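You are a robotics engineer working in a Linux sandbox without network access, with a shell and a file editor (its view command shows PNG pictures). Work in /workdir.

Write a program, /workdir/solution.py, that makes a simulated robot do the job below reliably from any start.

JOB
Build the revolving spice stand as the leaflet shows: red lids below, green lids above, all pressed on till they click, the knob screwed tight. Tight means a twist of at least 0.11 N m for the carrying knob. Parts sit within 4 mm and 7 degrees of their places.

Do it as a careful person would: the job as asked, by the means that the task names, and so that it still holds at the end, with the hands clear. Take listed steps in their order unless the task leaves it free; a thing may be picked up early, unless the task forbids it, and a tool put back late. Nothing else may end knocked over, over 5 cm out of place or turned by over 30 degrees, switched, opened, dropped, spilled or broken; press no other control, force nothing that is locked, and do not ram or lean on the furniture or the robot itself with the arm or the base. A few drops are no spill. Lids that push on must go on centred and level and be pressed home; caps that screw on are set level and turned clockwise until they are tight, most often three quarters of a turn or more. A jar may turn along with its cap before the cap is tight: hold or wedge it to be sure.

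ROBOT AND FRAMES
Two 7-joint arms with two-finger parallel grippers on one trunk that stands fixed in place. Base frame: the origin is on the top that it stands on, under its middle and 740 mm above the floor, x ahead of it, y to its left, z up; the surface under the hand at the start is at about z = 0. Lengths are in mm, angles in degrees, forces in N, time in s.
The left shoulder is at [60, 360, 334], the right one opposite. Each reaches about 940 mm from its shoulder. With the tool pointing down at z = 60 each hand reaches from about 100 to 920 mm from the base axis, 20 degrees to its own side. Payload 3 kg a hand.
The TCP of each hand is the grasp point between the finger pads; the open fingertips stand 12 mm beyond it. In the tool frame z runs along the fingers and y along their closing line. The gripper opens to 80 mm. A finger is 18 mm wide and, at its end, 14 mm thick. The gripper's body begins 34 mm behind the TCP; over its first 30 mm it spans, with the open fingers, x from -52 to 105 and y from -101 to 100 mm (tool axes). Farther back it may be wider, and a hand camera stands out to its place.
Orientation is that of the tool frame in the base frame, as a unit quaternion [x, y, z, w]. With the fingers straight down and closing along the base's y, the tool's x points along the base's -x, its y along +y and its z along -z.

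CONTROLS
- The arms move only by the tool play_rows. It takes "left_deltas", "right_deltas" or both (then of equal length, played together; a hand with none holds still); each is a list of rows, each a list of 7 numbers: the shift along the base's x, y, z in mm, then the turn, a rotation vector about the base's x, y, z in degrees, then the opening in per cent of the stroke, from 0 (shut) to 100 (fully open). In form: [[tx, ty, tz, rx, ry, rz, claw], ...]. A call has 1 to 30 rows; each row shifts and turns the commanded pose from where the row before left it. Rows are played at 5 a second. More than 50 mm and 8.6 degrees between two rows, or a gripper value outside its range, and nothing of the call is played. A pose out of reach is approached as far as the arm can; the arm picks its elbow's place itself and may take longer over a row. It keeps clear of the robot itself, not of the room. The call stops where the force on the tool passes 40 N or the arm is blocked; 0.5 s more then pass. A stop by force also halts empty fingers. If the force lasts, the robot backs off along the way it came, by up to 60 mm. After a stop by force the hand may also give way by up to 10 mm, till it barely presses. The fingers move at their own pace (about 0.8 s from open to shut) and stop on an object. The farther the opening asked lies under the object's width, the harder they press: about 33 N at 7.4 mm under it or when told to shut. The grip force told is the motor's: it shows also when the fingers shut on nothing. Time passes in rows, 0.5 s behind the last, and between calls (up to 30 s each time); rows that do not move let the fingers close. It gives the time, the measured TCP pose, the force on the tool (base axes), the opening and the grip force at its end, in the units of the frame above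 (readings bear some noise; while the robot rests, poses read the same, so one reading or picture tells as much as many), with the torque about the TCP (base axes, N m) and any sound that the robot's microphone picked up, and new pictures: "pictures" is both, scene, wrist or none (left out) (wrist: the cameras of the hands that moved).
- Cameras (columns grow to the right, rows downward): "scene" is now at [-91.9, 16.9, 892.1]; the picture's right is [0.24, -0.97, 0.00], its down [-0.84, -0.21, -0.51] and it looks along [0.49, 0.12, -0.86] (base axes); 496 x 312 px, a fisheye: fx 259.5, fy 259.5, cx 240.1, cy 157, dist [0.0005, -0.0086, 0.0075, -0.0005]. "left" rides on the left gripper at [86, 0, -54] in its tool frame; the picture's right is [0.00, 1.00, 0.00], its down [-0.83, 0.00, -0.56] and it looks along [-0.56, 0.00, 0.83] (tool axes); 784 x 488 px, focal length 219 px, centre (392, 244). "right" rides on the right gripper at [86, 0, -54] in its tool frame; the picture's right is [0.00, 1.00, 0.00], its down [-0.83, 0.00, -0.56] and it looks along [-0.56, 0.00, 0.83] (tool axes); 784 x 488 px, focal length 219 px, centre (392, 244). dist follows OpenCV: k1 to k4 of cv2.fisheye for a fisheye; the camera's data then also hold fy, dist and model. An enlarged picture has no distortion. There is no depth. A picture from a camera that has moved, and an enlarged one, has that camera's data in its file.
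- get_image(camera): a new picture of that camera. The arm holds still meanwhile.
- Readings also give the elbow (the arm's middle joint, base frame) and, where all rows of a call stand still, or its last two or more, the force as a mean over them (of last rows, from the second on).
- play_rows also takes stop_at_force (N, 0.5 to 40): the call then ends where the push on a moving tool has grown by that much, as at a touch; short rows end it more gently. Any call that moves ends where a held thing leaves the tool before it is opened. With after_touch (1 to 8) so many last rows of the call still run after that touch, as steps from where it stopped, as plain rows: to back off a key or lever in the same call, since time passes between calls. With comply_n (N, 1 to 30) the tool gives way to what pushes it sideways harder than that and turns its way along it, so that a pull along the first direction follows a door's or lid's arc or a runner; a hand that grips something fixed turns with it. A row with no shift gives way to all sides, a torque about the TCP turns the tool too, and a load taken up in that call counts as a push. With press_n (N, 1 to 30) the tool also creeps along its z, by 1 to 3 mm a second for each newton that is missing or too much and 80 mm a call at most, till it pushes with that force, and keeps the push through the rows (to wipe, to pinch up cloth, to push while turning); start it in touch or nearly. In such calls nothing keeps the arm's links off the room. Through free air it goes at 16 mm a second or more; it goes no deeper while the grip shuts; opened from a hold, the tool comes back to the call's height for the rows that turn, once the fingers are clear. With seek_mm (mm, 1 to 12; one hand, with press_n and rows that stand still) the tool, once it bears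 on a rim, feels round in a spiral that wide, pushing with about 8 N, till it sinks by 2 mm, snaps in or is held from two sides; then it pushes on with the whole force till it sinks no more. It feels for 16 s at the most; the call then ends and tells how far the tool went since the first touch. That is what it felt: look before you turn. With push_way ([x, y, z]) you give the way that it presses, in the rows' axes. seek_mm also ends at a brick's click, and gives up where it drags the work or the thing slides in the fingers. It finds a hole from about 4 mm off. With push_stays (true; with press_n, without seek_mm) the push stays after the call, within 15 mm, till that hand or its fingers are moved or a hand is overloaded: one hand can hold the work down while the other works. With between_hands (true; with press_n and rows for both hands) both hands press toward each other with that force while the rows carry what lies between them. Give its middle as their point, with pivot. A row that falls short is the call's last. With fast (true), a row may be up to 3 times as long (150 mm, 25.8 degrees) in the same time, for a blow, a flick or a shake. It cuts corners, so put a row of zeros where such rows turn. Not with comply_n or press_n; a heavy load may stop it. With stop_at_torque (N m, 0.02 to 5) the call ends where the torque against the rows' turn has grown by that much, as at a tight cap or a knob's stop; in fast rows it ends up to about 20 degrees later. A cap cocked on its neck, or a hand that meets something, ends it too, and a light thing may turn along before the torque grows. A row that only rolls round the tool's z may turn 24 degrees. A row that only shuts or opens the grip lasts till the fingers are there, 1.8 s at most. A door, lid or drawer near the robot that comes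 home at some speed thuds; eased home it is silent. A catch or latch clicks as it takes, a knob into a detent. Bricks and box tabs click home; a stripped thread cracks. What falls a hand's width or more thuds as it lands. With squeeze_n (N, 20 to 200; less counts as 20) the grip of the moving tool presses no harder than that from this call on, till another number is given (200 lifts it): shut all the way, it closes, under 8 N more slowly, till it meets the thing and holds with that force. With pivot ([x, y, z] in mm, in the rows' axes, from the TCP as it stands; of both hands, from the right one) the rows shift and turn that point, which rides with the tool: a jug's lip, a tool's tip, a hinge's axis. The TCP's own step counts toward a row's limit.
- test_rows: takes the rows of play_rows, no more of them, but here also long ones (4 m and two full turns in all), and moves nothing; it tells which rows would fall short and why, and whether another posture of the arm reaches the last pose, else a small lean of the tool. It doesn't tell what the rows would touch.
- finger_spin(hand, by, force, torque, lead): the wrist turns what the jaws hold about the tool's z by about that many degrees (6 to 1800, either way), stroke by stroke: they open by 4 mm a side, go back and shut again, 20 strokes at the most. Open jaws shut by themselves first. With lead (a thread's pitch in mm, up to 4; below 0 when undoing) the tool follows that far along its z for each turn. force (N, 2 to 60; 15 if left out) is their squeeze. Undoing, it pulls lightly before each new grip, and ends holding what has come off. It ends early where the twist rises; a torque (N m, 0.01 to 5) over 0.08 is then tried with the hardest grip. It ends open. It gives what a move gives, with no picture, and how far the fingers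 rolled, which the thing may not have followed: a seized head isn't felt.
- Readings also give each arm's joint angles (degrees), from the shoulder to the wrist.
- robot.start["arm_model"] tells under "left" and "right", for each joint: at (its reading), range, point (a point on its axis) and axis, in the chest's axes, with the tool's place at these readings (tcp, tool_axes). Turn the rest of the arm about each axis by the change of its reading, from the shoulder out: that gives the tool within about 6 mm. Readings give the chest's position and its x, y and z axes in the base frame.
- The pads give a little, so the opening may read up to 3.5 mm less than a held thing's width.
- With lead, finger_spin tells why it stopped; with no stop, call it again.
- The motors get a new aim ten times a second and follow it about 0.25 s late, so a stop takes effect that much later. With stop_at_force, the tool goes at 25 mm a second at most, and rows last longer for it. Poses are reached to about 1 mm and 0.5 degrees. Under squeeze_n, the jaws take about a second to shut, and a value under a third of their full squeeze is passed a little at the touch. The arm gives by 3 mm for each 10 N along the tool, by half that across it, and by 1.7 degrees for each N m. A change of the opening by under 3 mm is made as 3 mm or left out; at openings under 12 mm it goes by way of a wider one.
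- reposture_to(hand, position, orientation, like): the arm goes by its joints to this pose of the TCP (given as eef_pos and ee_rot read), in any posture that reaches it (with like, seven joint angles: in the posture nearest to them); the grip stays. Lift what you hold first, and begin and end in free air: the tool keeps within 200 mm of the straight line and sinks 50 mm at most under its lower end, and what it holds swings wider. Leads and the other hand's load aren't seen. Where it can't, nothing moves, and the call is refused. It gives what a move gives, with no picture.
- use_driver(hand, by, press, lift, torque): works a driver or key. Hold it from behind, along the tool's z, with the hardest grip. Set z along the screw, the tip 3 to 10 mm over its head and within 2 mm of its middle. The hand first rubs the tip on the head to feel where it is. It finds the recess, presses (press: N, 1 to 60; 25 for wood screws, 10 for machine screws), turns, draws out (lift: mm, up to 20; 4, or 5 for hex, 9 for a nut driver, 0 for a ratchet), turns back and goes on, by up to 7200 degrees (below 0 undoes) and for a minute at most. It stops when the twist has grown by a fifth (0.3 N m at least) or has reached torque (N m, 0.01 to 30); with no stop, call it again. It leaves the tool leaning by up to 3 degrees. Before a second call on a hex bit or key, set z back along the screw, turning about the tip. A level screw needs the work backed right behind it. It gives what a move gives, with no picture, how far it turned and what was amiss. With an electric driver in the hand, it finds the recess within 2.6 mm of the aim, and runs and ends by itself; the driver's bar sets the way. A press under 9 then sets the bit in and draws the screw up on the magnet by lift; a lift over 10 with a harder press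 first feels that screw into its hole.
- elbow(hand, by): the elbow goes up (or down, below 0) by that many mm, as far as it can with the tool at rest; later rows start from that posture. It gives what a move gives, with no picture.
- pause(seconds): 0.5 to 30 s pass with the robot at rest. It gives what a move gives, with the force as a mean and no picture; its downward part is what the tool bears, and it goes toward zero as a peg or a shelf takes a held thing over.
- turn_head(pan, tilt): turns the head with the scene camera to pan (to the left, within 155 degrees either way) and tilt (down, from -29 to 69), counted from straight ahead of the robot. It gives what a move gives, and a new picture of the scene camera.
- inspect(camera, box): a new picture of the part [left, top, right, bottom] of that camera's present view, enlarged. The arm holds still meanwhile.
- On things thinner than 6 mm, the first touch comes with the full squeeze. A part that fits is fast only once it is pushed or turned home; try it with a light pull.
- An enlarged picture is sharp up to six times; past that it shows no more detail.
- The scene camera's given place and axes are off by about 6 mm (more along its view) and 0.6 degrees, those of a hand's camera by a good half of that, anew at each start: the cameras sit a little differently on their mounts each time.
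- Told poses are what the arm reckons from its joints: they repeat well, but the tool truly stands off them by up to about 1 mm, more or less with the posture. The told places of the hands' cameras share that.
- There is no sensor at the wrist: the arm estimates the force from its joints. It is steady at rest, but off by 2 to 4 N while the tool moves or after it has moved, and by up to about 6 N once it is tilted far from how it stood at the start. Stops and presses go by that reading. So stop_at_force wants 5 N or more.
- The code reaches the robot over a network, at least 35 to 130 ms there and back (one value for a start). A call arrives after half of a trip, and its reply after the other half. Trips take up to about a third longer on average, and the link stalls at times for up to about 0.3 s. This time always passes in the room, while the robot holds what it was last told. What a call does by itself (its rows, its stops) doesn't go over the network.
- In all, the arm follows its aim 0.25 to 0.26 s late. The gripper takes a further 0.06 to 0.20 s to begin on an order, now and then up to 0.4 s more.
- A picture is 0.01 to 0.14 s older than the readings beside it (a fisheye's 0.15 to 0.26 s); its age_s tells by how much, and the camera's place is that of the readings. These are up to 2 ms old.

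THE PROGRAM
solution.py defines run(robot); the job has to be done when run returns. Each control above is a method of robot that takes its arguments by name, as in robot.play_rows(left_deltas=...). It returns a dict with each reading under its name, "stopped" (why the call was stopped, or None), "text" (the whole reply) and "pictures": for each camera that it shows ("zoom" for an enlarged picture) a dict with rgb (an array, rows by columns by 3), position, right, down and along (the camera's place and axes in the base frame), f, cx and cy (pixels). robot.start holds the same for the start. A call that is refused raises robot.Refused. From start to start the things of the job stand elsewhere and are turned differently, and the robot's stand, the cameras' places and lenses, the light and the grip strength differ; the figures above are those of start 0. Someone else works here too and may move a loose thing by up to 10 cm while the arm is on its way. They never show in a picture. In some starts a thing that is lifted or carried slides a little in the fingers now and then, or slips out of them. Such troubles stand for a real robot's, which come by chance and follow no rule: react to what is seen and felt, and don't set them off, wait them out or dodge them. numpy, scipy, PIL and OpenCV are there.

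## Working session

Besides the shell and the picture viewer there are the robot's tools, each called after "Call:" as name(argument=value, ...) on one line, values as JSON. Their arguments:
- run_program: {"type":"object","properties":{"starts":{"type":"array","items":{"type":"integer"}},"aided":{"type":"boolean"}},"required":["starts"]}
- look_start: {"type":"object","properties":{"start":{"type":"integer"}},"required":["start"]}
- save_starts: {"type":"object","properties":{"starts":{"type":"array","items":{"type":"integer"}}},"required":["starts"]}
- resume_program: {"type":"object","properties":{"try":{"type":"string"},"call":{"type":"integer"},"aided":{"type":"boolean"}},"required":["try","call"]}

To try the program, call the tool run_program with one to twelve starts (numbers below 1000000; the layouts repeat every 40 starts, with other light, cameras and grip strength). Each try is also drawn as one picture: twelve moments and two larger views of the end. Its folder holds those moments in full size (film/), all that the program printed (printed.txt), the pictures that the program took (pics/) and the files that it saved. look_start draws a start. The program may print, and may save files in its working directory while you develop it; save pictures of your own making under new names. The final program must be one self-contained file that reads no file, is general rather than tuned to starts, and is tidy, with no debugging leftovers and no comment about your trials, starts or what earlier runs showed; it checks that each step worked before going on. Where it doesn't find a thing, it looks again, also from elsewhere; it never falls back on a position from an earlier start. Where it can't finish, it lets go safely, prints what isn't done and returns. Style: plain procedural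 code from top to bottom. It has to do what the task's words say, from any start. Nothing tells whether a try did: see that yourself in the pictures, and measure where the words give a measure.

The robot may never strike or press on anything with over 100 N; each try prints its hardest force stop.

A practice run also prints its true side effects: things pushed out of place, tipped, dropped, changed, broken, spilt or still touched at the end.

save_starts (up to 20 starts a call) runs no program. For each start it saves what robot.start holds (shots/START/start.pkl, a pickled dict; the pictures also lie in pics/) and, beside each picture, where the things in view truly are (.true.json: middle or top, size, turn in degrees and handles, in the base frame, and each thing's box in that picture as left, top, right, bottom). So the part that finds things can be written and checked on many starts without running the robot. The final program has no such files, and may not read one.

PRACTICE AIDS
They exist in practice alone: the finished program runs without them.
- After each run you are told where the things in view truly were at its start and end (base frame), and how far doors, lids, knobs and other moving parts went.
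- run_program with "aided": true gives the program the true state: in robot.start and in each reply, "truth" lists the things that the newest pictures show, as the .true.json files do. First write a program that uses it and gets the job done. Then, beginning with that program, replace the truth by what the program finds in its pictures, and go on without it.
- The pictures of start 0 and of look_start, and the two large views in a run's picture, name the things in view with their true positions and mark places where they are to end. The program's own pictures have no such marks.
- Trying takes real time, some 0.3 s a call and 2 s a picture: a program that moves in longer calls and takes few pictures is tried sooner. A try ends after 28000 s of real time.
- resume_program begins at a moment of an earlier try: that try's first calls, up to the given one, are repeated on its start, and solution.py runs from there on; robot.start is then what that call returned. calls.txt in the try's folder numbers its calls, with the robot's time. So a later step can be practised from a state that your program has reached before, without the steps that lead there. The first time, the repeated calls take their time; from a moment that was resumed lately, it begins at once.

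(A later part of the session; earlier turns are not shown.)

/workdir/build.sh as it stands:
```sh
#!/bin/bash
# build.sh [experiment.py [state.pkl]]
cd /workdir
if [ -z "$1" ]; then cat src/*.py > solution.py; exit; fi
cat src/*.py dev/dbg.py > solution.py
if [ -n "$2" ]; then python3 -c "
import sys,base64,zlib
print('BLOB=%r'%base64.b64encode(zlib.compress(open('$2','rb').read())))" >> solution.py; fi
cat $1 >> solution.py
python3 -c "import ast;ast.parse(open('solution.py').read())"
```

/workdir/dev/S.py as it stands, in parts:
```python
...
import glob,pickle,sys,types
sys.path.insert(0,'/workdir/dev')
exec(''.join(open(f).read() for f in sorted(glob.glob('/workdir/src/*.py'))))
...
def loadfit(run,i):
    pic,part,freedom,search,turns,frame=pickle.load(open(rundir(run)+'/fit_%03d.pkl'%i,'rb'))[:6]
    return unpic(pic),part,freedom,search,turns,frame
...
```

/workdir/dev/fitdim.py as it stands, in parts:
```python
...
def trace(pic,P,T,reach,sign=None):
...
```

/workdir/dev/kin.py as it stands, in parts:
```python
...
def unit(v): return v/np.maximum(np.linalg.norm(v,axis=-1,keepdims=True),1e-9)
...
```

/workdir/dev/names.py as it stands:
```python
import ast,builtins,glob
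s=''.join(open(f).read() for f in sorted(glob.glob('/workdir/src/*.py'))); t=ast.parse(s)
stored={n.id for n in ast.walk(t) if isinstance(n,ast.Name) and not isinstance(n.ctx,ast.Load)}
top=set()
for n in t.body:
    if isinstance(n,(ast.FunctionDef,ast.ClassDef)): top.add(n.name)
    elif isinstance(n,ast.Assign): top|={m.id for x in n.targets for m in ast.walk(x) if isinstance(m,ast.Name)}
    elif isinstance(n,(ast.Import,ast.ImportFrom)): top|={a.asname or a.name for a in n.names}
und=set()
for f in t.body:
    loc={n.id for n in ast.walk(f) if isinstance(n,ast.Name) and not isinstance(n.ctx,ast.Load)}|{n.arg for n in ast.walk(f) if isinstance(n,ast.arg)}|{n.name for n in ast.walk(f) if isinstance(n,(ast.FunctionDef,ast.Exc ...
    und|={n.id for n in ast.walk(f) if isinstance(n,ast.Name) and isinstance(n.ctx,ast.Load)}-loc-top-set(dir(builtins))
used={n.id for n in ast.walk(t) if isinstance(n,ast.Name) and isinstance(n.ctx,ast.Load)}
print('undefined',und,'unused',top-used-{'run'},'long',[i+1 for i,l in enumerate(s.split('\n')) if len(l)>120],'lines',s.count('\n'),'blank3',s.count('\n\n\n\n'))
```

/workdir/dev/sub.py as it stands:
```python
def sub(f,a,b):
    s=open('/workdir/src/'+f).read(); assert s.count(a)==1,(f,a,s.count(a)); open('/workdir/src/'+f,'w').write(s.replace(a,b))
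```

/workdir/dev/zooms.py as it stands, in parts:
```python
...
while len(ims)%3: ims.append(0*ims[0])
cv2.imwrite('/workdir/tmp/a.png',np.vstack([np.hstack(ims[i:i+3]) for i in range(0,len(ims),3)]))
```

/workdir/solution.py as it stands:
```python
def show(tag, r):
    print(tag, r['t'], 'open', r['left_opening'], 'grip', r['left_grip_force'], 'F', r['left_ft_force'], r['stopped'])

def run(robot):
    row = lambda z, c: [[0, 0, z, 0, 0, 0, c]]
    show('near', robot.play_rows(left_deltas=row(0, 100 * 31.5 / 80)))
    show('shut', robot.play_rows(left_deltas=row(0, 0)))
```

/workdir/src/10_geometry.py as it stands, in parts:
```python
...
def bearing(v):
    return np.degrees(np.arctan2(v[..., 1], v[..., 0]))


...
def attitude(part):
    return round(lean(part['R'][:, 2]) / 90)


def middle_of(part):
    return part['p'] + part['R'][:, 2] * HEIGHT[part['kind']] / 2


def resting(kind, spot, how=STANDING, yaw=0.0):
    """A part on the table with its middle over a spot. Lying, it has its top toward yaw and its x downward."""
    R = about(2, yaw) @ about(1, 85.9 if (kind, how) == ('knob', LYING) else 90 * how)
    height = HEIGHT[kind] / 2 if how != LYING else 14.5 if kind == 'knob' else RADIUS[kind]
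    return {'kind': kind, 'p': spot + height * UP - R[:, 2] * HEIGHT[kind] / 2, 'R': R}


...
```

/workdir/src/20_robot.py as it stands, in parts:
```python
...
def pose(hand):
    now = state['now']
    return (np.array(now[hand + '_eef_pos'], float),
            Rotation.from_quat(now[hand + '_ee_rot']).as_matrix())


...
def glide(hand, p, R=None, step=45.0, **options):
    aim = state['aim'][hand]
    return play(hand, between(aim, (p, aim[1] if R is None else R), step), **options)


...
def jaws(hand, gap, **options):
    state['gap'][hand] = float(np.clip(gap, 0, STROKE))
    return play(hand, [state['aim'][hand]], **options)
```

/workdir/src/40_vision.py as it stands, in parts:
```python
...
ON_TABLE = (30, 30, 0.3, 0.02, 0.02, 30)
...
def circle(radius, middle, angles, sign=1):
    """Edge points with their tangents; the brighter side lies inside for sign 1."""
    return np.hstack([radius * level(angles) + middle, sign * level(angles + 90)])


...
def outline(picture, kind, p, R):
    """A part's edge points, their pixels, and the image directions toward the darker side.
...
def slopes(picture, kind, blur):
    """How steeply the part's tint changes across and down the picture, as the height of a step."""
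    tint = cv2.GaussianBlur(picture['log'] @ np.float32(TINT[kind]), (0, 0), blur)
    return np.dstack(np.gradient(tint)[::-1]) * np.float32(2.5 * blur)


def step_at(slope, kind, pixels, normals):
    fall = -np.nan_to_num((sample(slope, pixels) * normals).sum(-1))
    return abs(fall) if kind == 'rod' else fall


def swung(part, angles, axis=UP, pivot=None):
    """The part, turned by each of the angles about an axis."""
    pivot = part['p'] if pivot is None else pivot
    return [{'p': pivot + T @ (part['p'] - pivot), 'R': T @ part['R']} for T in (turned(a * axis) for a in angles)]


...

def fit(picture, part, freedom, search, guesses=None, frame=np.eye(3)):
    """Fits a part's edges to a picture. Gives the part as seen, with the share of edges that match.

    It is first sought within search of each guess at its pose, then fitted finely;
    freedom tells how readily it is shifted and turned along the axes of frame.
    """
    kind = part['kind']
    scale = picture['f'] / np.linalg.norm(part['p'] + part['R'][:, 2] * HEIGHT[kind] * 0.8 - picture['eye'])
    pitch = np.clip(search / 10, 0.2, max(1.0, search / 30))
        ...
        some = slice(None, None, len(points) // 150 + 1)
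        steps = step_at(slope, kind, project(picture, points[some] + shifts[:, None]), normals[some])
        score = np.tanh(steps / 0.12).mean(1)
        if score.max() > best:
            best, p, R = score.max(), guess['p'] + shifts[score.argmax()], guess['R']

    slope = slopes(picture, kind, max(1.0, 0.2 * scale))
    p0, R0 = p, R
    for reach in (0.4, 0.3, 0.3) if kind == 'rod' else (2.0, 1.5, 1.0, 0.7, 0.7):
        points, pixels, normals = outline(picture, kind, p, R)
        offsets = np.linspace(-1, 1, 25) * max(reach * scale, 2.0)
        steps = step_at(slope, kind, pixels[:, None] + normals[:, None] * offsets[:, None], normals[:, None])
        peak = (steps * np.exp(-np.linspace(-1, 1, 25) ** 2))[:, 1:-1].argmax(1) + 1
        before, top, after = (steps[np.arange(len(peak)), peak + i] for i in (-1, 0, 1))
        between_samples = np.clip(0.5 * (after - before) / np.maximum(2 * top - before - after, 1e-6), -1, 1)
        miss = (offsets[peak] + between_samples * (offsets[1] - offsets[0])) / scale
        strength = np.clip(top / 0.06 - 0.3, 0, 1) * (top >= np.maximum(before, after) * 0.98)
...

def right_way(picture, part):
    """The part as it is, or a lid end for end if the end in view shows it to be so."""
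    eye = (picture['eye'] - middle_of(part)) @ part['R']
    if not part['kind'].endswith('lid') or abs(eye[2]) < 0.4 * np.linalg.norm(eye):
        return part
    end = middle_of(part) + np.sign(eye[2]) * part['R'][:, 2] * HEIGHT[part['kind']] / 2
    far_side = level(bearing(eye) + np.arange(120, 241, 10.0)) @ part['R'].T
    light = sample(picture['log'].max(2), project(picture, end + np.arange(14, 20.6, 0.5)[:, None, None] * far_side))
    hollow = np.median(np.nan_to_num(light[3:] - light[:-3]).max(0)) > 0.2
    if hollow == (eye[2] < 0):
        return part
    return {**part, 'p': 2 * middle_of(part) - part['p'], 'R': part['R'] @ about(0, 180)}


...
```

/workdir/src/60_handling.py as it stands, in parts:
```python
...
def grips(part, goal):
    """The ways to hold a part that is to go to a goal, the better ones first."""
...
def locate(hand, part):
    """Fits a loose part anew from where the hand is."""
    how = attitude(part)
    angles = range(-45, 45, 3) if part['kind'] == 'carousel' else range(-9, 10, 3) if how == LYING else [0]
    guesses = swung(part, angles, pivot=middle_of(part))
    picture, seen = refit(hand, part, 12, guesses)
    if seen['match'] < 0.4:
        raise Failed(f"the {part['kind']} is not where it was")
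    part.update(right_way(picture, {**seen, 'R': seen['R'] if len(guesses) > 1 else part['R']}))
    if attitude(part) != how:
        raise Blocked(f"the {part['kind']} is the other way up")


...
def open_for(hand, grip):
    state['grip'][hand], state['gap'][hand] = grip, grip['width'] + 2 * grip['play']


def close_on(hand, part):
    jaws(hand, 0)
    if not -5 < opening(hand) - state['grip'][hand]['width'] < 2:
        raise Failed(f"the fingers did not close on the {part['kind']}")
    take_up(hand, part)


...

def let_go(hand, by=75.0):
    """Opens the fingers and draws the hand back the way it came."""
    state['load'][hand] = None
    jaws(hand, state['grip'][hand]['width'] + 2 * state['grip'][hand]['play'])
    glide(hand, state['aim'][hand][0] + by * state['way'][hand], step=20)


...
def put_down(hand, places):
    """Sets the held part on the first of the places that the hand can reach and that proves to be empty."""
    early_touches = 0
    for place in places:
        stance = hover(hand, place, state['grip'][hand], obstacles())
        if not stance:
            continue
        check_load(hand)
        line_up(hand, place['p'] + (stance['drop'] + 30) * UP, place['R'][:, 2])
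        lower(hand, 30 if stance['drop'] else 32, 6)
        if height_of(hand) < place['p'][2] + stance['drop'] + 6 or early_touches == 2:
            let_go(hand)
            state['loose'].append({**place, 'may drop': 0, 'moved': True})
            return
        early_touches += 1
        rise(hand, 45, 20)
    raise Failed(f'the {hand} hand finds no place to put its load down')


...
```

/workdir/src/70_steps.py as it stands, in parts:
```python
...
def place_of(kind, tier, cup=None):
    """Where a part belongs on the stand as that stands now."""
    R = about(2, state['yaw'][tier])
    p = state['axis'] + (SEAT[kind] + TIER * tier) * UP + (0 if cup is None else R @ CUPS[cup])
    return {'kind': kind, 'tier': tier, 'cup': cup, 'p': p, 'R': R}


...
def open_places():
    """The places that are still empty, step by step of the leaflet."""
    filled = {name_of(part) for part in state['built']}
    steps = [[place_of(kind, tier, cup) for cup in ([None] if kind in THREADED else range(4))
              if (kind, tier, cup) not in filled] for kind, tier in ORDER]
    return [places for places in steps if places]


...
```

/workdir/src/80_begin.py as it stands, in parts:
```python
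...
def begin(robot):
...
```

```bash
cd /workdir; cat > tmp/x.py <<'E'
import sys,json,re; sys.path.insert(0,'/workdir/dev')
import S
from S import *
state.update({'built':[],'loose':[]}); ims=[]
for tr in sorted(glob.glob('runs/077*/trace.txt')):
    run=tr.split('/')[1]; n=0; ms=[]
    for m in re.finditer(r'\[(\d+) t=\d+\] fit (\d+) knob match (\S+)',open(tr).read()):
        pic,part,freedom,search,turns,frame=loadfit(run,int(m[2]))
        ms.append('%s%s/%g'%(m[3],' LI'[attitude(part)].strip(),search))
        if attitude(part)!=LYING or search not in (8,12) or float(m[3])<0.42 or (search==8 and n): continue
        n+=1; s=fit(pic,part,freedom,search,turns,frame)
        pts,px,nr=outline(pic,'knob',s['p'],s['R']); scale=pic['f']/np.linalg.norm(s['p']-pic['eye'])
        sl=slopes(pic,'knob',max(1,.2*scale)); off=np.linspace(-2,2,41)
        st=step_at(sl,'knob',px[:,None]+nr[:,None]*(off*scale)[:,None],nr[:,None]); o=off[st.argmax(1)]; top=st.max(1)
        im=np.clip(pic['rgb']*130./pic['rgb'].mean(),0,255).astype(np.uint8); c=px.mean(0); k=380/(90*scale)
        M=np.array([[k,0,200-k*c[0]],[0,k,200-k*c[1]]]); im=cv2.warpAffine(im,M,(400,400))
        for p,oo,t in zip(px,o,top):
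            col=(0,255,0) if abs(oo)<.4 else (255,0,0) if oo<0 else (0,80,255)
            cv2.circle(im,tuple((M@[*p,1]).astype(int).tolist()),1,col if t>.08 else (255,255,0),-1)
        cv2.putText(im,'%.2f s%.1f med %.2f n%d'%(s['match'],scale,np.median(o),len(px)),(4,18),0,.6,(255,255,0),2); ims.append(im)
    print(run,' '.join(ms))
ims=ims[:6]
while len(ims)%3: ims.append(0*ims[0])
Image.fromarray(np.vstack([np.hstack(ims[i:i+3]) for i in range(0,len(ims),3)])).save('tmp/a.png')
E
timeout 550 python3 tmp/x.py
```

```text
077_start31 0.19/18 0.50L/30 0.53L/8 0.22L/8 0.22/18 0.48L/30 0.52L/8 0.23L/8 0.67L/3 0.67L/12 0.66L/3 0.63L/8 0.61L/3 0.60L/8 0.82/0.3 0.84/6 0.77/12 0.71/3 0.70/12 0.74/3 0.74/8 0.86/3 0.87/8 0.76/0.3 0.77/6 0.76/12 0.78/0.3 0.67/6 0.60/12 0.53/7
077_start36 0.14/18 0.59L/30 0.61L/8 0.31L/8 0.19/18 0.41L/30 0.52L/8 0.27L/8 0.19/18 0.37L/30 0.51L/8 0.29L/8 0.61L/3 0.60L/12 0.49L/3 0.50L/8 0.62L/3 0.60L/8 0.72L/0.3 0.72L/6 0.37L/12 0.01L/3 0.59L/12 0.84L/3 0.85L/8 0.68L/3 0.68L/8 0.77/0.3 0.85/6 0.68/12 0.69/3 0.70/12 0.78/3 0.78/8 0.82/3 0.83/8 0.85/0.3 0.88/6 0.85/12 0.78/0.3 0.77/6 0.52/12 0.65/7
077_start8 0.12/18 0.42L/30 0.50L/8 0.22L/8 0.65L/3 0.65L/12 0.69L/3 0.69L/8 0.38L/3 0.34L/8 0.59L/0.3 0.57L/6 0.29L/12 0.14/18 0.64L/30 0.58L/8 0.28L/8 0.77L/3 0.78L/12 0.71L/3 0.71L/8 0.56L/3 0.58L/8 0.63/3 0.60/12 0.74/3 0.72/8 0.80/3 0.80/8 0.80/0.3 0.76/6 0.77/12 0.78/0.3 0.63/6 0.67/12 0.63/7
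```

View /workdir/tmp/a.png

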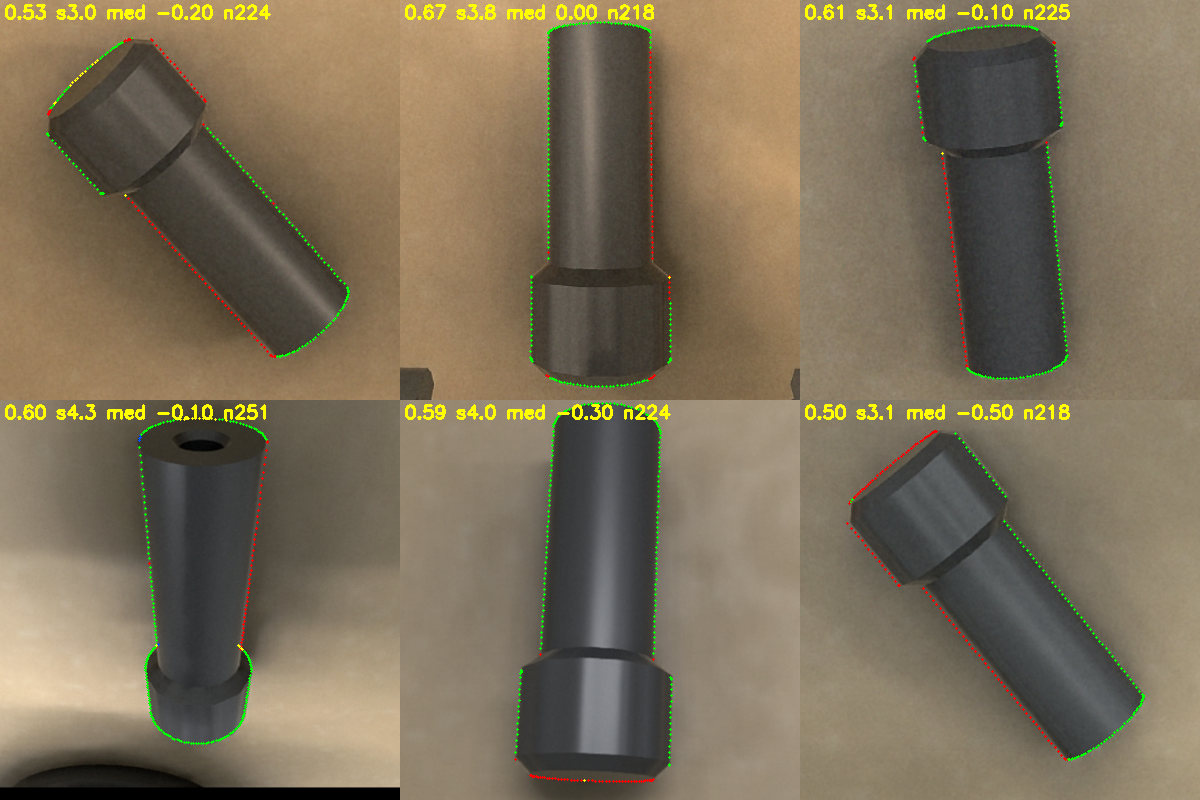

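```bash
cd /workdir; cat > tmp/x.py <<'E'
import sys,json,re; sys.path.insert(0,'/workdir/dev')
import S
from S import *
src=open('src/40_vision.py').read(); a=src.index('def fit('); b=src.index('def right_way')
def variant(t):
    g=dict(vars(S)); exec(src[a:b].replace('(2.0, 1.5, 1.0, 0.7, 0.7)',t),g); return g['fit']
V=[variant(t) for t in ('(2.0, 1.5, 1.0, 0.7, 0.7)','(2.0, 1.5, 1.2, 1.2)','(2.0, 1.5, 1.5, 1.5)','(2.0, 2.0, 2.0)')]
state.update({'built':[],'loose':[]}); rows=[]
for tr in sorted(glob.glob('runs/0[5-7]*/trace.txt')):
    run=tr.split('/')[1]; seen=set()
    for m in re.finditer(r'\[(\d+) t=\d+\] fit (\d+) knob match (\S+)',open(tr).read()):
        try: pic,part,freedom,search,turns,frame=loadfit(run,int(m[2]))
        except Exception: continue
        if search!=8 or attitude(part)!=LYING or m[1] in seen or not turns or len(turns)!=9: continue
        seen.add(m[1])
        r=np.array([[f(pic,part,ON_TABLE,8,swung(part,range(e-8,e+9,2),pivot=middle_of(part)))['match'] for e in (0,180)] for f in V])
        r=r[:,np.argsort(-r[2])]; rows.append(r.ravel())
rows=np.array(rows); print(len(rows), rows[rows[:,0]<=0.45]); rows=rows[rows[:,0]>0.45]
print(np.percentile(rows,[0,5,25,50,75,100],axis=0)); print('margin',np.percentile(rows[:,0::2]-rows[:,1::2],[0,5,25,50],axis=0))
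E
timeout 550 python3 tmp/x.py
```

```text
55 [[0.2  0.13 0.23 0.17 0.23 0.18 0.24 0.23]
 [0.44 0.2  0.59 0.29 0.71 0.41 0.91 0.54]
 [0.22 0.13 0.26 0.18 0.26 0.19 0.27 0.24]
 [0.37 0.2  0.48 0.3  0.62 0.41 0.89 0.53]
 [0.42 0.25 0.5  0.33 0.6  0.37 0.92 0.59]
 [0.43 0.24 0.47 0.3  0.62 0.35 0.89 0.47]
 [0.35 0.24 0.49 0.31 0.68 0.38 0.94 0.5 ]
 [0.23 0.11 0.23 0.12 0.25 0.13 0.27 0.16]]
[[0.46 0.18 0.49 0.27 0.6  0.32 0.76 0.39]
 [0.49 0.22 0.52 0.29 0.64 0.34 0.8  0.42]
 [0.54 0.24 0.63 0.36 0.72 0.43 0.88 0.51]
 [0.57 0.27 0.71 0.4  0.8  0.46 0.92 0.56]
 [0.6  0.3  0.73 0.43 0.84 0.49 0.95 0.59]
 [0.67 0.37 0.84 0.46 0.91 0.53 0.97 0.67]]
margin [[0.18 0.19 0.23 0.25]
 [0.2  0.2  0.24 0.28]
 [0.24 0.26 0.3  0.33]
 [0.29 0.3  0.34 0.35]]
```

```bash
cd /workdir/dev; python3 - <<'E'
from sub import sub
sub('40_vision.py','''def fit(picture, part, freedom''','''def bands(part):
    """How far from a part's outline its edges are sought, round by round. A lying knob looks thinner than it is."""
    if part['kind'] == 'knob' and attitude(part) == LYING:
        return 2.0, 2.0, 2.0
    return (0.4, 0.3, 0.3) if part['kind'] == 'rod' else (2.0, 1.5, 1.0, 0.7, 0.7)


def fit(picture, part, freedom''')
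sub('40_vision.py','''    for reach in (0.4, 0.3, 0.3) if kind == 'rod' else (2.0, 1.5, 1.0, 0.7, 0.7):''','''    for reach in bands(part):''')
sub('60_handling.py','''    guesses = swung(part, angles, pivot=middle_of(part))
''','''    ends = (0, 180) if (part['kind'], how) == ('knob', LYING) else [0]
    guesses = swung(part, map(sum, product(ends, angles)), pivot=middle_of(part))
''')
sub('60_handling.py','''def close_on(hand, part):
    jaws(hand, 0)
''','''def close_on(hand, part):
    """Brings the fingers up to a part, then grips it."""
    jaws(hand, state['grip'][hand]['width'])
    jaws(hand, 0)
''')
sub('60_handling.py','''def let_go(hand, by=75.0):''','''def let_go(hand, by=75.0, **options):''')
sub('60_handling.py','''    jaws(hand, state['grip'][hand]['width'] + 2 * state['grip'][hand]['play'])
    glide(hand, state['aim'][hand][0] + by * state['way'][hand], step=20)''','''    jaws(hand, state['grip'][hand]['width'] + 2 * state['grip'][hand]['play'], **options)
    glide(hand, state['aim'][hand][0] + by * state['way'][hand], step=20, **options)''')
sub('80_begin.py','''            let_go(hand)
''','''            let_go(hand, may_stop=True)
''')
E
cd ..; ./build.sh; python3 dev/names.py
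cat > dev/e220.py <<'E'
def run(robot):
    s=dict(robot.start); s['pictures']={h:robot.get_image(camera=h)['pictures'][h] for h in SIDE}
    class W:
        start=s; Refused=robot.Refused
        def __getattr__(self,n): return getattr(robot,n)
    begin(W()); state['axis']=np.array([408.,-23,0]); state['yaw'][:]=17; state['calibrated']=list(SIDE); state['surveys']=3
    state['built']=[place_of('foot',0)]; state['built']+=[p for ps in open_places()[:-1] for p in ps]
    state['walls']=(770,-680,760)
    k=resting('knob',np.array([312.,180,0]),LYING,155); state['loose']=[k]
    g=grips(k,k)[3]; open_for('right',g); state['way']['right']=unit(0.3*UP-pose('right')[1][:,2])
    kk=dict(k); locate('right',kk); print('located',kk['match'],bearing(kk['R'][:,2]))
    globals()['begin']=lambda r:None
    _run0(robot)
E
sed -i '1i _run0=run' dev/e220.py; ./build.sh dev/e220.py
```

```text
undefined set() unused set() long [] lines 2017 blank3 0
```

Call:
resume_program(try="078_start220", call=905, aided=true)

```text
start 220: the program ran to its end; ended at 1501 s after 118 calls; force stops 0; side effects: none; picture: runs/083_start220/film.png
truly, at the start (base frame, mm): spice stand foot middle [408.0, -23.0, 81.0], turned -102.0 degrees; jar carousel middle [492.0, 179.0, 15.0], turned -80.0 degrees; spice jar middle [486.0, 331.0, 34.0], turned -96.0 degrees; spice jar middle [293.0, 270.0, 34.0], turned 141.0 degrees; spice jar middle [526.0, 428.0, 34.0], turned -128.0 degrees; spice jar middle [291.0, 394.0, 34.0], turned 70.0 degrees; jar carousel middle [536.0, -244.0, 15.0], turned 170.0 degrees; spice jar middle [520.0, -517.0, 34.0], turned 143.0 degrees; spice jar middle [594.0, -402.0, 34.0], turned -2.0 degrees; spice jar middle [56.0, -127.0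, 34.0], turned 31.0 degrees; spice jar middle [382.0, -413.0, 34.0], turned -172.0 degrees; spacer tube middle [293.0, -161.0, 35.0], turned 145.0 degrees; jar lid middle [379.0, 351.0, 9.0], turned -116.0 degrees; jar lid middle [546.0, 17.0, 9.0], turned -94.0 degrees; jar lid middle [146.0, 254.0, 9.0], turned 64.0 degrees; jar lid middle [241.0, 39.0, 9.0], turned 48.0 degrees
truly, at the end (base frame, mm): spice stand foot middle [407.0, -23.0, 81.0], turned -104.0 degrees; jar carousel middle [407.0, -23.0, 35.0], turned -30.0 degrees; spice jar middle [421.0, -74.0, 58.0], turned -82.0 degrees; spice jar middle [458.0, -8.0, 158.0], turned 66.0 degrees; spice jar middle [356.0, -36.0, 58.0], turned 82.0 degrees; spice jar middle [357.0, -40.0, 158.0], turned 11.0 degrees; jar carousel middle [407.0, -23.0, 135.0], turned 153.0 degrees; spice jar middle [393.0, 29.0, 58.0], turned 132.0 degrees; spice jar middle [423.0, -75.0, 158.0], turned 29.0 degrees; spice jar middle [391.0, 27.0, 158.0], turned -95.0 degrees; jar lid middle [421.0, -74.0, 91.0], turned 180.0 degrees; jar lid middle [458.0, -8.0, 191.0], turned -98.0 degrees; jar lid middle [391.0, 27.0, 191.0], turned -110.0 degrees; jar lid middle [357.0, -40.0, 191.0], turned -156.0 degrees; jar lid middle [423.0, -75.0, 192.0], turned -130.0 degrees; carrying knob middle [407.0, -23.0, 189.0], turned -60.0 degrees
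located 0.9669811320754716 -25.38271456896989
The stand is built and its knob is tight.
```

```bash
cd /workdir; cp -r src src_bak15; ./build.sh; python3 dev/names.py; grep -c 'development only' solution.py
```

```text
undefined set() unused set() long [] lines 2017 blank3 0
0
```

Call:
run_program(starts=[240,241,242,243,244,245,246,247,248,249])

```text
start 240: the program ran to its end; ended at 1065 s after 734 calls; force stops 0; side effects: none; picture: runs/084_start240/film.png
truly, at the start (base frame, mm): spice stand foot middle [355.0, 66.0, 81.0], turned -66.0 degrees; jar carousel middle [489.0, 263.0, 15.0], turned -88.0 degrees; spice jar middle [515.0, 131.0, 34.0], turned 131.0 degrees; spice jar middle [495.0, 471.0, 34.0], turned -15.0 degrees; spice jar middle [347.0, 480.0, 34.0], turned -37.0 degrees; spice jar middle [542.0, 401.0, 34.0], turned -83.0 degrees; jar carousel middle [642.0, -35.0, 15.0], turned -114.0 degrees; spice jar middle [383.0, -358.0, 34.0], turned 92.0 degrees; spice jar middle [407.0, -486.0, 34.0], turned 41.0 degrees; spice jar middle [453.0, -314.0, 34.0], turned -92.0 degrees; spice jar middle [232.0, -266.0, 34.0], turned -19.0 degrees; spacer tube middle [390.0, 408.0, 35.0], turned 179.0 degrees; jar lid middle [308.0, -102.0, 9.0], turned -1.0 degrees; jar lid middle [211.0, -16.0, 9.0], turned -125.0 degrees; jar lid middle [477.0, -88.0, 9.0], turned -137.0 degrees; jar lid middle [364.0, -287.0, 9.0], turned -63.0 degrees
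truly, at the end (base frame, mm): spice stand foot middle [355.0, 66.0, 81.0], turned -66.0 degrees; jar carousel middle [355.0, 67.0, 135.0], turned -68.0 degrees; spice jar middle [378.0, 114.0, 58.0], turned 138.0 degrees; spice jar middle [376.0, 116.0, 158.0], turned -67.0 degrees; spice jar middle [334.0, 17.0, 158.0], turned -164.0 degrees; spice jar middle [404.0, 47.0, 158.0], turned -108.0 degrees; jar carousel middle [354.0, 66.0, 35.0], turned -70.0 degrees; spice jar middle [330.0, 18.0, 58.0], turned 108.0 degrees; spice jar middle [305.0, 87.0, 158.0], turned 168.0 degrees; spice jar middle [306.0, 89.0, 58.0], turned 47.0 degrees; spice jar middle [402.0, 44.0, 58.0], turned -61.0 degrees; spacer tube middle [355.0, 66.0, 85.0], turned 117.0 degrees; jar lid middle [306.0, 89.0, 91.0], turned 93.0 degrees; jar lid middle [330.0, 18.0, 91.0], turned -79.0 degrees; jar lid middle [402.0, 44.0, 91.0], turned -139.0 degrees; jar lid middle [378.0, 114.0, 91.0], turned -118.0 degrees
The stand is built and its knob is tight.

start 241: the program ran to its end; ended at 1262 s after 885 calls; force stops 0; side effects: none; picture: runs/084_start241/film.png
truly, at the start (base frame, mm): spice stand foot middle [383.0, -38.0, 81.0], turned -88.0 degrees; jar carousel middle [466.0, 173.0, 15.0], turned -163.0 degrees; spice jar middle [455.0, 478.0, 34.0], turned -141.0 degrees; spice jar middle [487.0, 375.0, 34.0], turned 30.0 degrees; spice jar middle [219.0, 269.0, 34.0], turned -89.0 degrees; spice jar middle [190.0, 342.0, 34.0], turned -80.0 degrees; jar carousel middle [490.0, -215.0, 15.0], turned -90.0 degrees; spice jar middle [380.0, -352.0, 34.0], turned 7.0 degrees; spice jar middle [356.0, -163.0, 34.0], turned 64.0 degrees; spice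 jar middle [595.0, -357.0, 34.0], turned 48.0 degrees; spacer tube middle [502.0, -22.0, 35.0], turned -154.0 degrees; jar lid middle [323.0, -254.0, 9.0], turned -174.0 degrees; jar lid middle [607.0, -59.0, 9.0], turned -162.0 degrees; jar lid middle [354.0, 371.0, 9.0], turned 11.0 degrees; jar lid middle [286.0, 134.0, 9.0], turned -146.0 degrees; jar lid middle [305.0, -437.0, 9.0], turned -73.0 degrees
truly, at the end (base frame, mm): spice stand foot middle [382.0, -39.0, 81.0], turned -88.0 degrees; jar carousel middle [383.0, -38.0, 135.0], turned -145.0 degrees; spice jar middle [435.0, -48.0, 158.0], turned -151.0 degrees; spice jar middle [373.0, -91.0, 58.0], turned -56.0 degrees; spice jar middle [392.0, 14.0, 158.0], turned -179.0 degrees; spice jar middle [330.0, -29.0, 158.0], turned 136.0 degrees; jar carousel middle [383.0, -38.0, 35.0], turned -55.0 degrees; spice jar middle [373.0, -91.0, 158.0], turned 167.0 degrees; spice jar middle [330.0, -28.0, 58.0], turned -21.0 degrees; spice jar middle [435.0, -48.0, 58.0], turned 3.0 degrees; jar lid middle [373.0, -91.0, 91.0], turned -16.0 degrees; jar lid middle [373.0, -91.0, 191.0], turned 66.0 degrees; jar lid middle [392.0, 14.0, 191.0], turned 175.0 degrees; jar lid middle [330.0, -29.0, 191.0], turned 161.0 degrees; jar lid middle [435.0, -48.0, 191.0], turned 31.0 degrees; carrying knob middle [382.0, -39.0, 189.0], turned 26.0 degrees
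Looking again: the green lid has slid in the fingers.
Looking again: the left hand lost its load.
The stand is built and its knob is tight.

start 242: the program ran to its end; ended at 1270 s after 878 calls; force stops 0; side effects: none; picture: runs/084_start242/film.png
truly, at the start (base frame, mm): spice stand foot middle [359.0, 67.0, 81.0], turned -9.0 degrees; jar carousel middle [483.0, 268.0, 15.0], turned -89.0 degrees; spice jar middle [348.0, 210.0, 34.0], turned 175.0 degrees; spice jar middle [306.0, 346.0, 34.0], turned 166.0 degrees; spice jar middle [497.0, 462.0, 34.0], turned -19.0 degrees; jar carousel middle [659.0, -108.0, 15.0], turned -109.0 degrees; spice jar middle [493.0, -170.0, 34.0], turned -64.0 degrees; spice jar middle [333.0, -414.0, 34.0], turned 71.0 degrees; spice jar middle [516.0, -342.0, 34.0], turned 128.0 degrees; spice jar middle [450.0, -436.0, 34.0], turned 79.0 degrees; spacer tube middle [552.0, 401.0, 35.0], turned -120.0 degrees; jar lid middle [544.0, 42.0, 9.0], turned -7.0 degrees; jar lid middle [100.0, 37.0, 9.0], turned 68.0 degrees; jar lid middle [126.0, 199.0, 9.0], turned -4.0 degrees; jar lid middle [292.0, -188.0, 9.0], turned -68.0 degrees; jar lid middle [447.0, -253.0, 9.0], turned 95.0 degrees
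truly, at the end (base frame, mm): spice stand foot middle [359.0, 67.0, 81.0], turned -9.0 degrees; jar carousel middle [359.0, 67.0, 135.0], turned -72.0 degrees; spice jar middle [335.0, 18.0, 158.0], turned 87.0 degrees; spice jar middle [312.0, 91.0, 158.0], turned -124.0 degrees; spice jar middle [407.0, 43.0, 158.0], turned 169.0 degrees; spice jar middle [333.0, 20.0, 58.0], turned -76.0 degrees; jar carousel middle [359.0, 67.0, 35.0], turned -74.0 degrees; spice jar middle [312.0, 93.0, 58.0], turned 43.0 degrees; spice jar middle [405.0, 40.0, 58.0], turned -62.0 degrees; spice jar middle [384.0, 114.0, 58.0], turned 175.0 degrees; spice jar middle [384.0, 115.0, 158.0], turned 140.0 degrees; jar lid middle [384.0, 114.0, 91.0], turned 26.0 degrees; jar lid middle [333.0, 20.0, 91.0], turned -97.0 degrees; jar lid middle [405.0, 40.0, 91.0], turned -4.0 degrees; jar lid middle [312.0, 93.0, 91.0], turned -156.0 degrees; jar lid middle [384.0, 115.0, 191.0], turned 127.0 degrees
Looking again: the red lid has moved.
The stand is built and its knob is tight.

start 243: the program ran to its end; ended at 1086 s after 753 calls; force stops 0; side effects: none; picture: runs/084_start243/film.png
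truly, at the start (base frame, mm): spice stand foot middle [348.0, 84.0, 81.0], turned -89.0 degrees; jar carousel middle [485.0, 260.0, 15.0], turned -90.0 degrees; spice jar middle [402.0, 433.0, 34.0], turned -11.0 degrees; spice jar middle [537.0, 392.0, 34.0], turned 14.0 degrees; spice jar middle [486.0, 465.0, 34.0], turned 154.0 degrees; jar carousel middle [613.0, -6.0, 15.0], turned -98.0 degrees; spice jar middle [339.0, -34.0, 34.0], turned 133.0 degrees; spice jar middle [582.0, -296.0, 34.0], turned -110.0 degrees; spice jar middle [460.0, -122.0, 34.0], turned -33.0 degrees; spice jar middle [122.0, -175.0, 34.0], turned -36.0 degrees; jar lid middle [234.0, 215.0, 9.0], turned -151.0 degrees; jar lid middle [259.0, -201.0, 9.0], turned 50.0 degrees; jar lid middle [470.0, 571.0, 9.0], turned -113.0 degrees; jar lid middle [272.0, -294.0, 9.0], turned -158.0 degrees; jar lid middle [171.0, 29.0, 9.0], turned 75.0 degrees; jar lid middle [232.0, 349.0, 9.0], turned -163.0 degrees
truly, at the end (base frame, mm): spice stand foot middle [348.0, 84.0, 81.0], turned -89.0 degrees; jar carousel middle [348.0, 84.0, 135.0], turned -62.0 degrees; spice jar middle [364.0, 135.0, 158.0], turned -58.0 degrees; spice jar middle [399.0, 67.0, 158.0], turned -1.0 degrees; spice jar middle [332.0, 33.0, 158.0], turned 47.0 degrees; spice jar middle [397.0, 66.0, 58.0], turned 56.0 degrees; jar carousel middle [347.0, 84.0, 35.0], turned -66.0 degrees; spice jar middle [328.0, 34.0, 58.0], turned 160.0 degrees; spice jar middle [297.0, 103.0, 58.0], turned 79.0 degrees; spice jar middle [297.0, 100.0, 158.0], turned 155.0 degrees; spacer tube middle [348.0, 83.0, 85.0], turned 84.0 degrees; jar lid middle [366.0, 134.0, 91.0], turned 145.0 degrees; jar lid middle [297.0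, 103.0, 91.0], turned 0.0 degrees; jar lid middle [397.0, 66.0, 91.0], turned -167.0 degrees; jar lid middle [328.0, 34.0, 91.0], turned -120.0 degrees; jar lid middle [297.0, 100.0, 191.0], turned -122.0 degrees
The stand is built and its knob is tight.

start 244: the program ran to its end; ended at 1179 s after 836 calls; force stops 0; side effects: none; picture: runs/084_start244/film.png
truly, at the start (base frame, mm): spice stand foot middle [379.0, 86.0, 81.0], turned -86.0 degrees; jar carousel middle [501.0, 283.0, 15.0], turned -98.0 degrees; spice jar middle [298.0, 545.0, 34.0], turned -145.0 degrees; spice jar middle [277.0, 217.0, 34.0], turned 156.0 degrees; spice jar middle [441.0, 435.0, 34.0], turned 180.0 degrees; spice jar middle [539.0, 569.0, 34.0], turned 141.0 degrees; jar carousel middle [545.0, -112.0, 15.0], turned -78.0 degrees; spice jar middle [563.0, 33.0, 34.0], turned 24.0 degrees; spice jar middle [371.0, -365.0, 34.0], turned -79.0 degrees; spice jar middle [499.0, -336.0, 34.0], turned 106.0 degrees; spice jar middle [222.0, -390.0, 34.0], turned 44.0 degrees; spacer tube middle [213.0, 53.0, 35.0], turned -74.0 degrees; jar lid middle [202.0, -25.0, 9.0], turned -40.0 degrees; jar lid middle [144.0, 80.0, 9.0], turned 85.0 degrees; jar lid middle [538.0, 472.0, 9.0], turned 153.0 degrees; jar lid middle [529.0, -264.0, 9.0], turned 110.0 degrees
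truly, at the end (base frame, mm): spice stand foot middle [379.0, 86.0, 81.0], turned -86.0 degrees; jar carousel middle [379.0, 87.0, 135.0], turned -75.0 degrees; spice jar middle [425.0, 60.0, 158.0], turned 169.0 degrees; spice jar middle [331.0, 112.0, 58.0], turned -144.0 degrees; spice jar middle [333.0, 114.0, 158.0], turned 179.0 degrees; spice jar middle [407.0, 133.0, 158.0], turned 66.0 degrees; jar carousel middle [379.0, 87.0, 35.0], turned -73.0 degrees; spice jar middle [426.0, 62.0, 58.0], turned 42.0 degrees; spice jar middle [354.0, 40.0, 58.0], turned 178.0 degrees; spice jar middle [353.0, 40.0, 158.0], turned -45.0 degrees; jar lid middle [354.0, 40.0, 91.0], turned 145.0 degrees; jar lid middle [426.0, 62.0, 91.0], turned 157.0 degrees; jar lid middle [353.0, 40.0, 191.0], turned -13.0 degrees; jar lid middle [425.0, 60.0, 191.0], turned -175.0 degrees; jar lid middle [333.0, 114.0, 191.0], turned 115.0 degrees; jar lid middle [407.0, 133.0, 191.0], turned 21.0 degrees
Looking again: the left hand lost its load.
The stand is built and its knob is tight.

start 245: the program ran to its end; ended at 1090 s after 742 calls; force stops 0; side effects: none; picture: runs/084_start245/film.png
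truly, at the start (base frame, mm): spice stand foot middle [334.0, -131.0, 81.0], turned -77.0 degrees; jar carousel middle [423.0, 55.0, 15.0], turned -93.0 degrees; spice jar middle [288.0, -7.0, 34.0], turned -112.0 degrees; spice jar middle [264.0, 167.0, 34.0], turned 118.0 degrees; spice jar middle [429.0, 291.0, 34.0], turned -64.0 degrees; spice jar middle [226.0, 394.0, 34.0], turned 118.0 degrees; jar carousel middle [613.0, -219.0, 15.0], turned -96.0 degrees; spice jar middle [652.0, -382.0, 34.0], turned -122.0 degrees; spice jar middle [262.0, -298.0, 34.0], turned 56.0 degrees; spice jar middle [361.0, -387.0, 34.0], turned 96.0 degrees; spacer tube middle [205.0, -166.0, 35.0], turned 65.0 degrees; jar lid middle [473.0, -175.0, 9.0], turned -157.0 degrees; jar lid middle [460.0, -495.0, 9.0], turned 124.0 degrees; jar lid middle [165.0, 243.0, 9.0], turned 172.0 degrees; jar lid middle [348.0, -462.0, 9.0], turned 134.0 degrees; jar lid middle [93.0, -208.0, 9.0], turned 68.0 degrees
truly, at the end (base frame, mm): spice stand foot middle [334.0, -132.0, 81.0], turned -77.0 degrees; jar carousel middle [334.0, -131.0, 135.0], turned -105.0 degrees; spice jar middle [359.0, -178.0, 58.0], turned -101.0 degrees; spice jar middle [307.0, -85.0, 58.0], turned 136.0 degrees; spice jar middle [380.0, -104.0, 158.0], turned -109.0 degrees; spice jar middle [361.0, -177.0, 158.0], turned 58.0 degrees; jar carousel middle [334.0, -131.0, 35.0], turned 164.0 degrees; spice jar middle [381.0, -105.0, 58.0], turned -104.0 degrees; spice jar middle [308.0, -83.0, 158.0], turned 145.0 degrees; spice jar middle [288.0, -157.0, 58.0], turned 131.0 degrees; spice jar middle [287.0, -157.0, 158.0], turned -52.0 degrees; spacer tube middle [335.0, -131.0, 85.0], turned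 97.0 degrees; jar lid middle [359.0, -178.0, 91.0], turned 168.0 degrees; jar lid middle [381.0, -105.0, 91.0], turned -159.0 degrees; jar lid middle [288.0, -157.0, 91.0], turned -49.0 degrees; jar lid middle [307.0, -85.0, 91.0], turned -133.0 degrees
The stand is built and its knob is tight.

start 246: the program ran to its end; ended at 1199 s after 803 calls; force stops 0; side effects: none; picture: runs/084_start246/film.png
truly, at the start (base frame, mm): spice stand foot middle [409.0, -221.0, 81.0], turned -98.0 degrees; jar carousel middle [477.0, 94.0, 15.0], turned -94.0 degrees; spice jar middle [217.0, 284.0, 34.0], turned -163.0 degrees; spice jar middle [519.0, 388.0, 34.0], turned -18.0 degrees; spice jar middle [328.0, 130.0, 34.0], turned 40.0 degrees; spice jar middle [493.0, -79.0, 34.0], turned -11.0 degrees; jar carousel middle [666.0, -238.0, 15.0], turned -81.0 degrees; spice jar middle [419.0, -347.0, 34.0], turned 70.0 degrees; spice jar middle [317.0, -387.0, 34.0], turned -5.0 degrees; spice jar middle [315.0, -580.0, 34.0], turned 62.0 degrees; spice jar middle [414.0, -543.0, 34.0], turned 163.0 degrees; spacer tube middle [252.0, -334.0, 35.0], turned -118.0 degrees; jar lid middle [307.0, 36.0, 9.0], turned -4.0 degrees; jar lid middle [146.0, -43.0, 9.0], turned -164.0 degrees; jar lid middle [412.0, 368.0, 9.0], turned -54.0 degrees; jar lid middle [269.0, -228.0, 9.0], turned 136.0 degrees
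truly, at the end (base frame, mm): spice stand foot middle [408.0, -220.0, 81.0], turned -103.0 degrees; jar carousel middle [408.0, -220.0, 135.0], turned -72.0 degrees; spice jar middle [384.0, -268.0, 158.0], turned 169.0 degrees; spice jar middle [436.0, -173.0, 58.0], turned 57.0 degrees; spice jar middle [363.0, -190.0, 58.0], turned -105.0 degrees; jar carousel middle [408.0, -219.0, 35.0], turned 13.0 degrees; spice jar middle [456.0, -243.0, 158.0], turned 102.0 degrees; spice jar middle [361.0, -196.0, 158.0], turned 147.0 degrees; spice jar middle [432.0, -172.0, 158.0], turned 138.0 degrees; jar lid middle [436.0, -173.0, 91.0], turned -19.0 degrees; jar lid middle [363.0, -190.0, 91.0], turned 170.0 degrees; jar lid middle [384.0, -268.0, 191.0], turned 91.0 degrees; jar lid middle [456.0, -243.0, 191.0], turned 82.0 degrees; jar lid middle [432.0, -172.0, 191.0], turned 178.0 degrees; jar lid middle [361.0, -196.0, 191.0], turned 48.0 degrees; carrying knob middle [408.0, -220.0, 189.0], turned 30.0 degrees
Looking again: the green lid is not where it was.
The stand is built and its knob is tight.

start 247: the program ran to its end; ended at 1354 s after 962 calls; force stops 0; side effects: none; picture: runs/084_start247/film.png
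truly, at the start (base frame, mm): spice stand foot middle [397.0, 173.0, 81.0], turned -103.0 degrees; jar carousel middle [485.0, 360.0, 15.0], turned -90.0 degrees; spice jar middle [373.0, 534.0, 34.0], turned -59.0 degrees; spice jar middle [310.0, 636.0, 34.0], turned -63.0 degrees; spice jar middle [529.0, 647.0, 34.0], turned 74.0 degrees; jar carousel middle [520.0, -41.0, 15.0], turned -100.0 degrees; spice jar middle [69.0, 94.0, 34.0], turned -168.0 degrees; spice jar middle [158.0, -93.0, 34.0], turned 79.0 degrees; spice jar middle [551.0, 97.0, 34.0], turned -14.0 degrees; spice jar middle [499.0, -224.0, 34.0], turned -131.0 degrees; spacer tube middle [541.0, 188.0, 35.0], turned 65.0 degrees; jar lid middle [264.0, 189.0, 9.0], turned -43.0 degrees; jar lid middle [240.0, -51.0, 9.0], turned 25.0 degrees; jar lid middle [487.0, 530.0, 9.0], turned 26.0 degrees; jar lid middle [364.0, -32.0, 9.0], turned -13.0 degrees; jar lid middle [407.0, -316.0, 9.0], turned -118.0 degrees
truly, at the end (base frame, mm): spice stand foot middle [398.0, 173.0, 81.0], turned -104.0 degrees; jar carousel middle [397.0, 173.0, 135.0], turned -73.0 degrees; spice jar middle [423.0, 219.0, 158.0], turned -135.0 degrees; spice jar middle [372.0, 125.0, 158.0], turned -61.0 degrees; spice jar middle [444.0, 147.0, 158.0], turned -121.0 degrees; spice jar middle [370.0, 128.0, 58.0], turned -1.0 degrees; jar carousel middle [397.0, 173.0, 35.0], turned -76.0 degrees; spice jar middle [350.0, 197.0, 158.0], turned -32.0 degrees; spice jar middle [443.0, 145.0, 58.0], turned 31.0 degrees; spice jar middle [351.0, 200.0, 58.0], turned 73.0 degrees; spice jar middle [425.0, 219.0, 58.0], turned -103.0 degrees; spacer tube middle [397.0, 173.0, 85.0], turned 19.0 degrees; jar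 lid middle [443.0, 145.0, 91.0], turned 45.0 degrees; jar lid middle [351.0, 200.0, 91.0], turned 99.0 degrees; jar lid middle [370.0, 128.0, 91.0], turned -18.0 degrees; jar lid middle [425.0, 219.0, 91.0], turned -14.0 degrees
Looking again: a green lid had to be drawn out.
The stand is built and its knob is tight.

start 248: the program ran to its end; ended at 1173 s after 779 calls; force stops 1, the hardest at 40 N; side effects: none; picture: runs/084_start248/film.png
truly, at the start (base frame, mm): spice stand foot middle [309.0, -16.0, 81.0], turned -177.0 degrees; jar carousel middle [497.0, 267.0, 15.0], turned -178.0 degrees; spice jar middle [362.0, 474.0, 34.0], turned -158.0 degrees; spice jar middle [538.0, 413.0, 34.0], turned 54.0 degrees; spice jar middle [272.0, 529.0, 34.0], turned -150.0 degrees; spice jar middle [420.0, 575.0, 34.0], turned 4.0 degrees; jar carousel middle [492.0, -133.0, 15.0], turned -90.0 degrees; spice jar middle [273.0, -166.0, 34.0], turned -65.0 degrees; spice jar middle [632.0, -139.0, 34.0], turned -145.0 degrees; spice jar middle [386.0, -398.0, 34.0], turned -166.0 degrees; spice jar middle [479.0, -390.0, 34.0], turned 125.0 degrees; spacer tube middle [116.0, -151.0, 35.0], turned 79.0 degrees; jar lid middle [481.0, 3.0, 9.0], turned -31.0 degrees; jar lid middle [128.0, -46.0, 9.0], turned -116.0 degrees; jar lid middle [346.0, 282.0, 9.0], turned -60.0 degrees; jar lid middle [241.0, -347.0, 9.0], turned 58.0 degrees
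truly, at the end (base frame, mm): spice stand foot middle [309.0, -16.0, 81.0], turned -177.0 degrees; jar carousel middle [310.0, -16.0, 135.0], turned 172.0 degrees; spice jar middle [353.0, 16.0, 158.0], turned 118.0 degrees; spice jar middle [340.0, -60.0, 58.0], turned 73.0 degrees; spice jar middle [267.0, -48.0, 158.0], turned 38.0 degrees; spice jar middle [342.0, -58.0, 158.0], turned -80.0 degrees; jar carousel middle [310.0, -16.0, 35.0], turned 170.0 degrees; spice jar middle [278.0, 27.0, 158.0], turned 120.0 degrees; spice jar middle [266.0, -47.0, 58.0], turned -170.0 degrees; spice jar middle [279.0, 27.0, 58.0], turned -130.0 degrees; jar lid middle [340.0, -60.0, 91.0], turned 169.0 degrees; jar lid middle [267.0, -48.0, 191.0], turned 10.0 degrees; jar lid middle [353.0, 16.0, 191.0], turned -67.0 degrees; jar lid middle [342.0, -58.0, 191.0], turned 121.0 degrees; jar lid middle [278.0, 27.0, 191.0], turned -179.0 degrees; carrying knob middle [309.0, -16.0, 189.0], turned 78.0 degrees
Planning anew: the left hand finds no way to the knob.
Looking again: a knob had to be drawn out.
Planning anew: the left hand finds no way to the knob.
The stand is built and its knob is tight.

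start 249: the program ran to its end; ended at 1912 s after 1331 calls; force stops 0; side effects: none; picture: runs/084_start249/film.png
truly, at the start (base frame, mm): spice stand foot middle [370.0, -114.0, 81.0], turned -106.0 degrees; jar carousel middle [486.0, 92.0, 15.0], turned -92.0 degrees; spice jar middle [466.0, 397.0, 34.0], turned 85.0 degrees; spice jar middle [361.0, 364.0, 34.0], turned 57.0 degrees; spice jar middle [237.0, 199.0, 34.0], turned 54.0 degrees; spice jar middle [340.0, 196.0, 34.0], turned 141.0 degrees; jar carousel middle [676.0, -222.0, 15.0], turned -77.0 degrees; spice jar middle [480.0, -377.0, 34.0], turned 148.0 degrees; spice jar middle [652.0, -433.0, 34.0], turned 30.0 degrees; spice jar middle [540.0, -452.0, 34.0], turned 30.0 degrees; spice jar middle [209.0, -387.0, 34.0], turned 94.0 degrees; spacer tube middle [90.0, -151.0, 35.0], turned 78.0 degrees; jar lid middle [539.0, -51.0, 9.0], turned -19.0 degrees; jar lid middle [529.0, -129.0, 9.0], turned 115.0 degrees; jar lid middle [203.0, -4.0, 9.0], turned 110.0 degrees; jar lid middle [279.0, -373.0, 9.0], turned -111.0 degrees
truly, at the end (base frame, mm): spice stand foot middle [370.0, -114.0, 81.0], turned -106.0 degrees; jar carousel middle [370.0, -114.0, 135.0], turned -143.0 degrees; spice jar middle [317.0, -103.0, 58.0], turned -46.0 degrees; spice jar middle [424.0, -122.0, 158.0], turned -26.0 degrees; spice jar middle [359.0, -167.0, 58.0], turned 55.0 degrees; spice jar middle [362.0, -167.0, 158.0], turned 27.0 degrees; jar carousel middle [370.0, -114.0, 35.0], turned 34.0 degrees; spice jar middle [378.0, -61.0, 158.0], turned -160.0 degrees; spice jar middle [380.0, -61.0, 58.0], turned 138.0 degrees; spice jar middle [317.0, -107.0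, 158.0], turned -110.0 degrees; jar lid middle [380.0, -61.0, 91.0], turned 15.0 degrees; jar lid middle [359.0, -167.0, 91.0], turned 158.0 degrees; jar lid middle [317.0, -103.0, 91.0], turned 118.0 degrees; jar lid middle [317.0, -107.0, 191.0], turned -146.0 degrees; jar lid middle [378.0, -61.0, 191.0], turned 64.0 degrees; jar lid middle [362.0, -167.0, 191.0], turned 60.0 degrees
Looking again: the left hand lost its load.
Looking again: the left hand lost its load.
Looking again: the left hand lost its load.
Looking again: the right hand lost its load.
Looking again: the green lid has moved.
The stand is built and its knob is tight.
```

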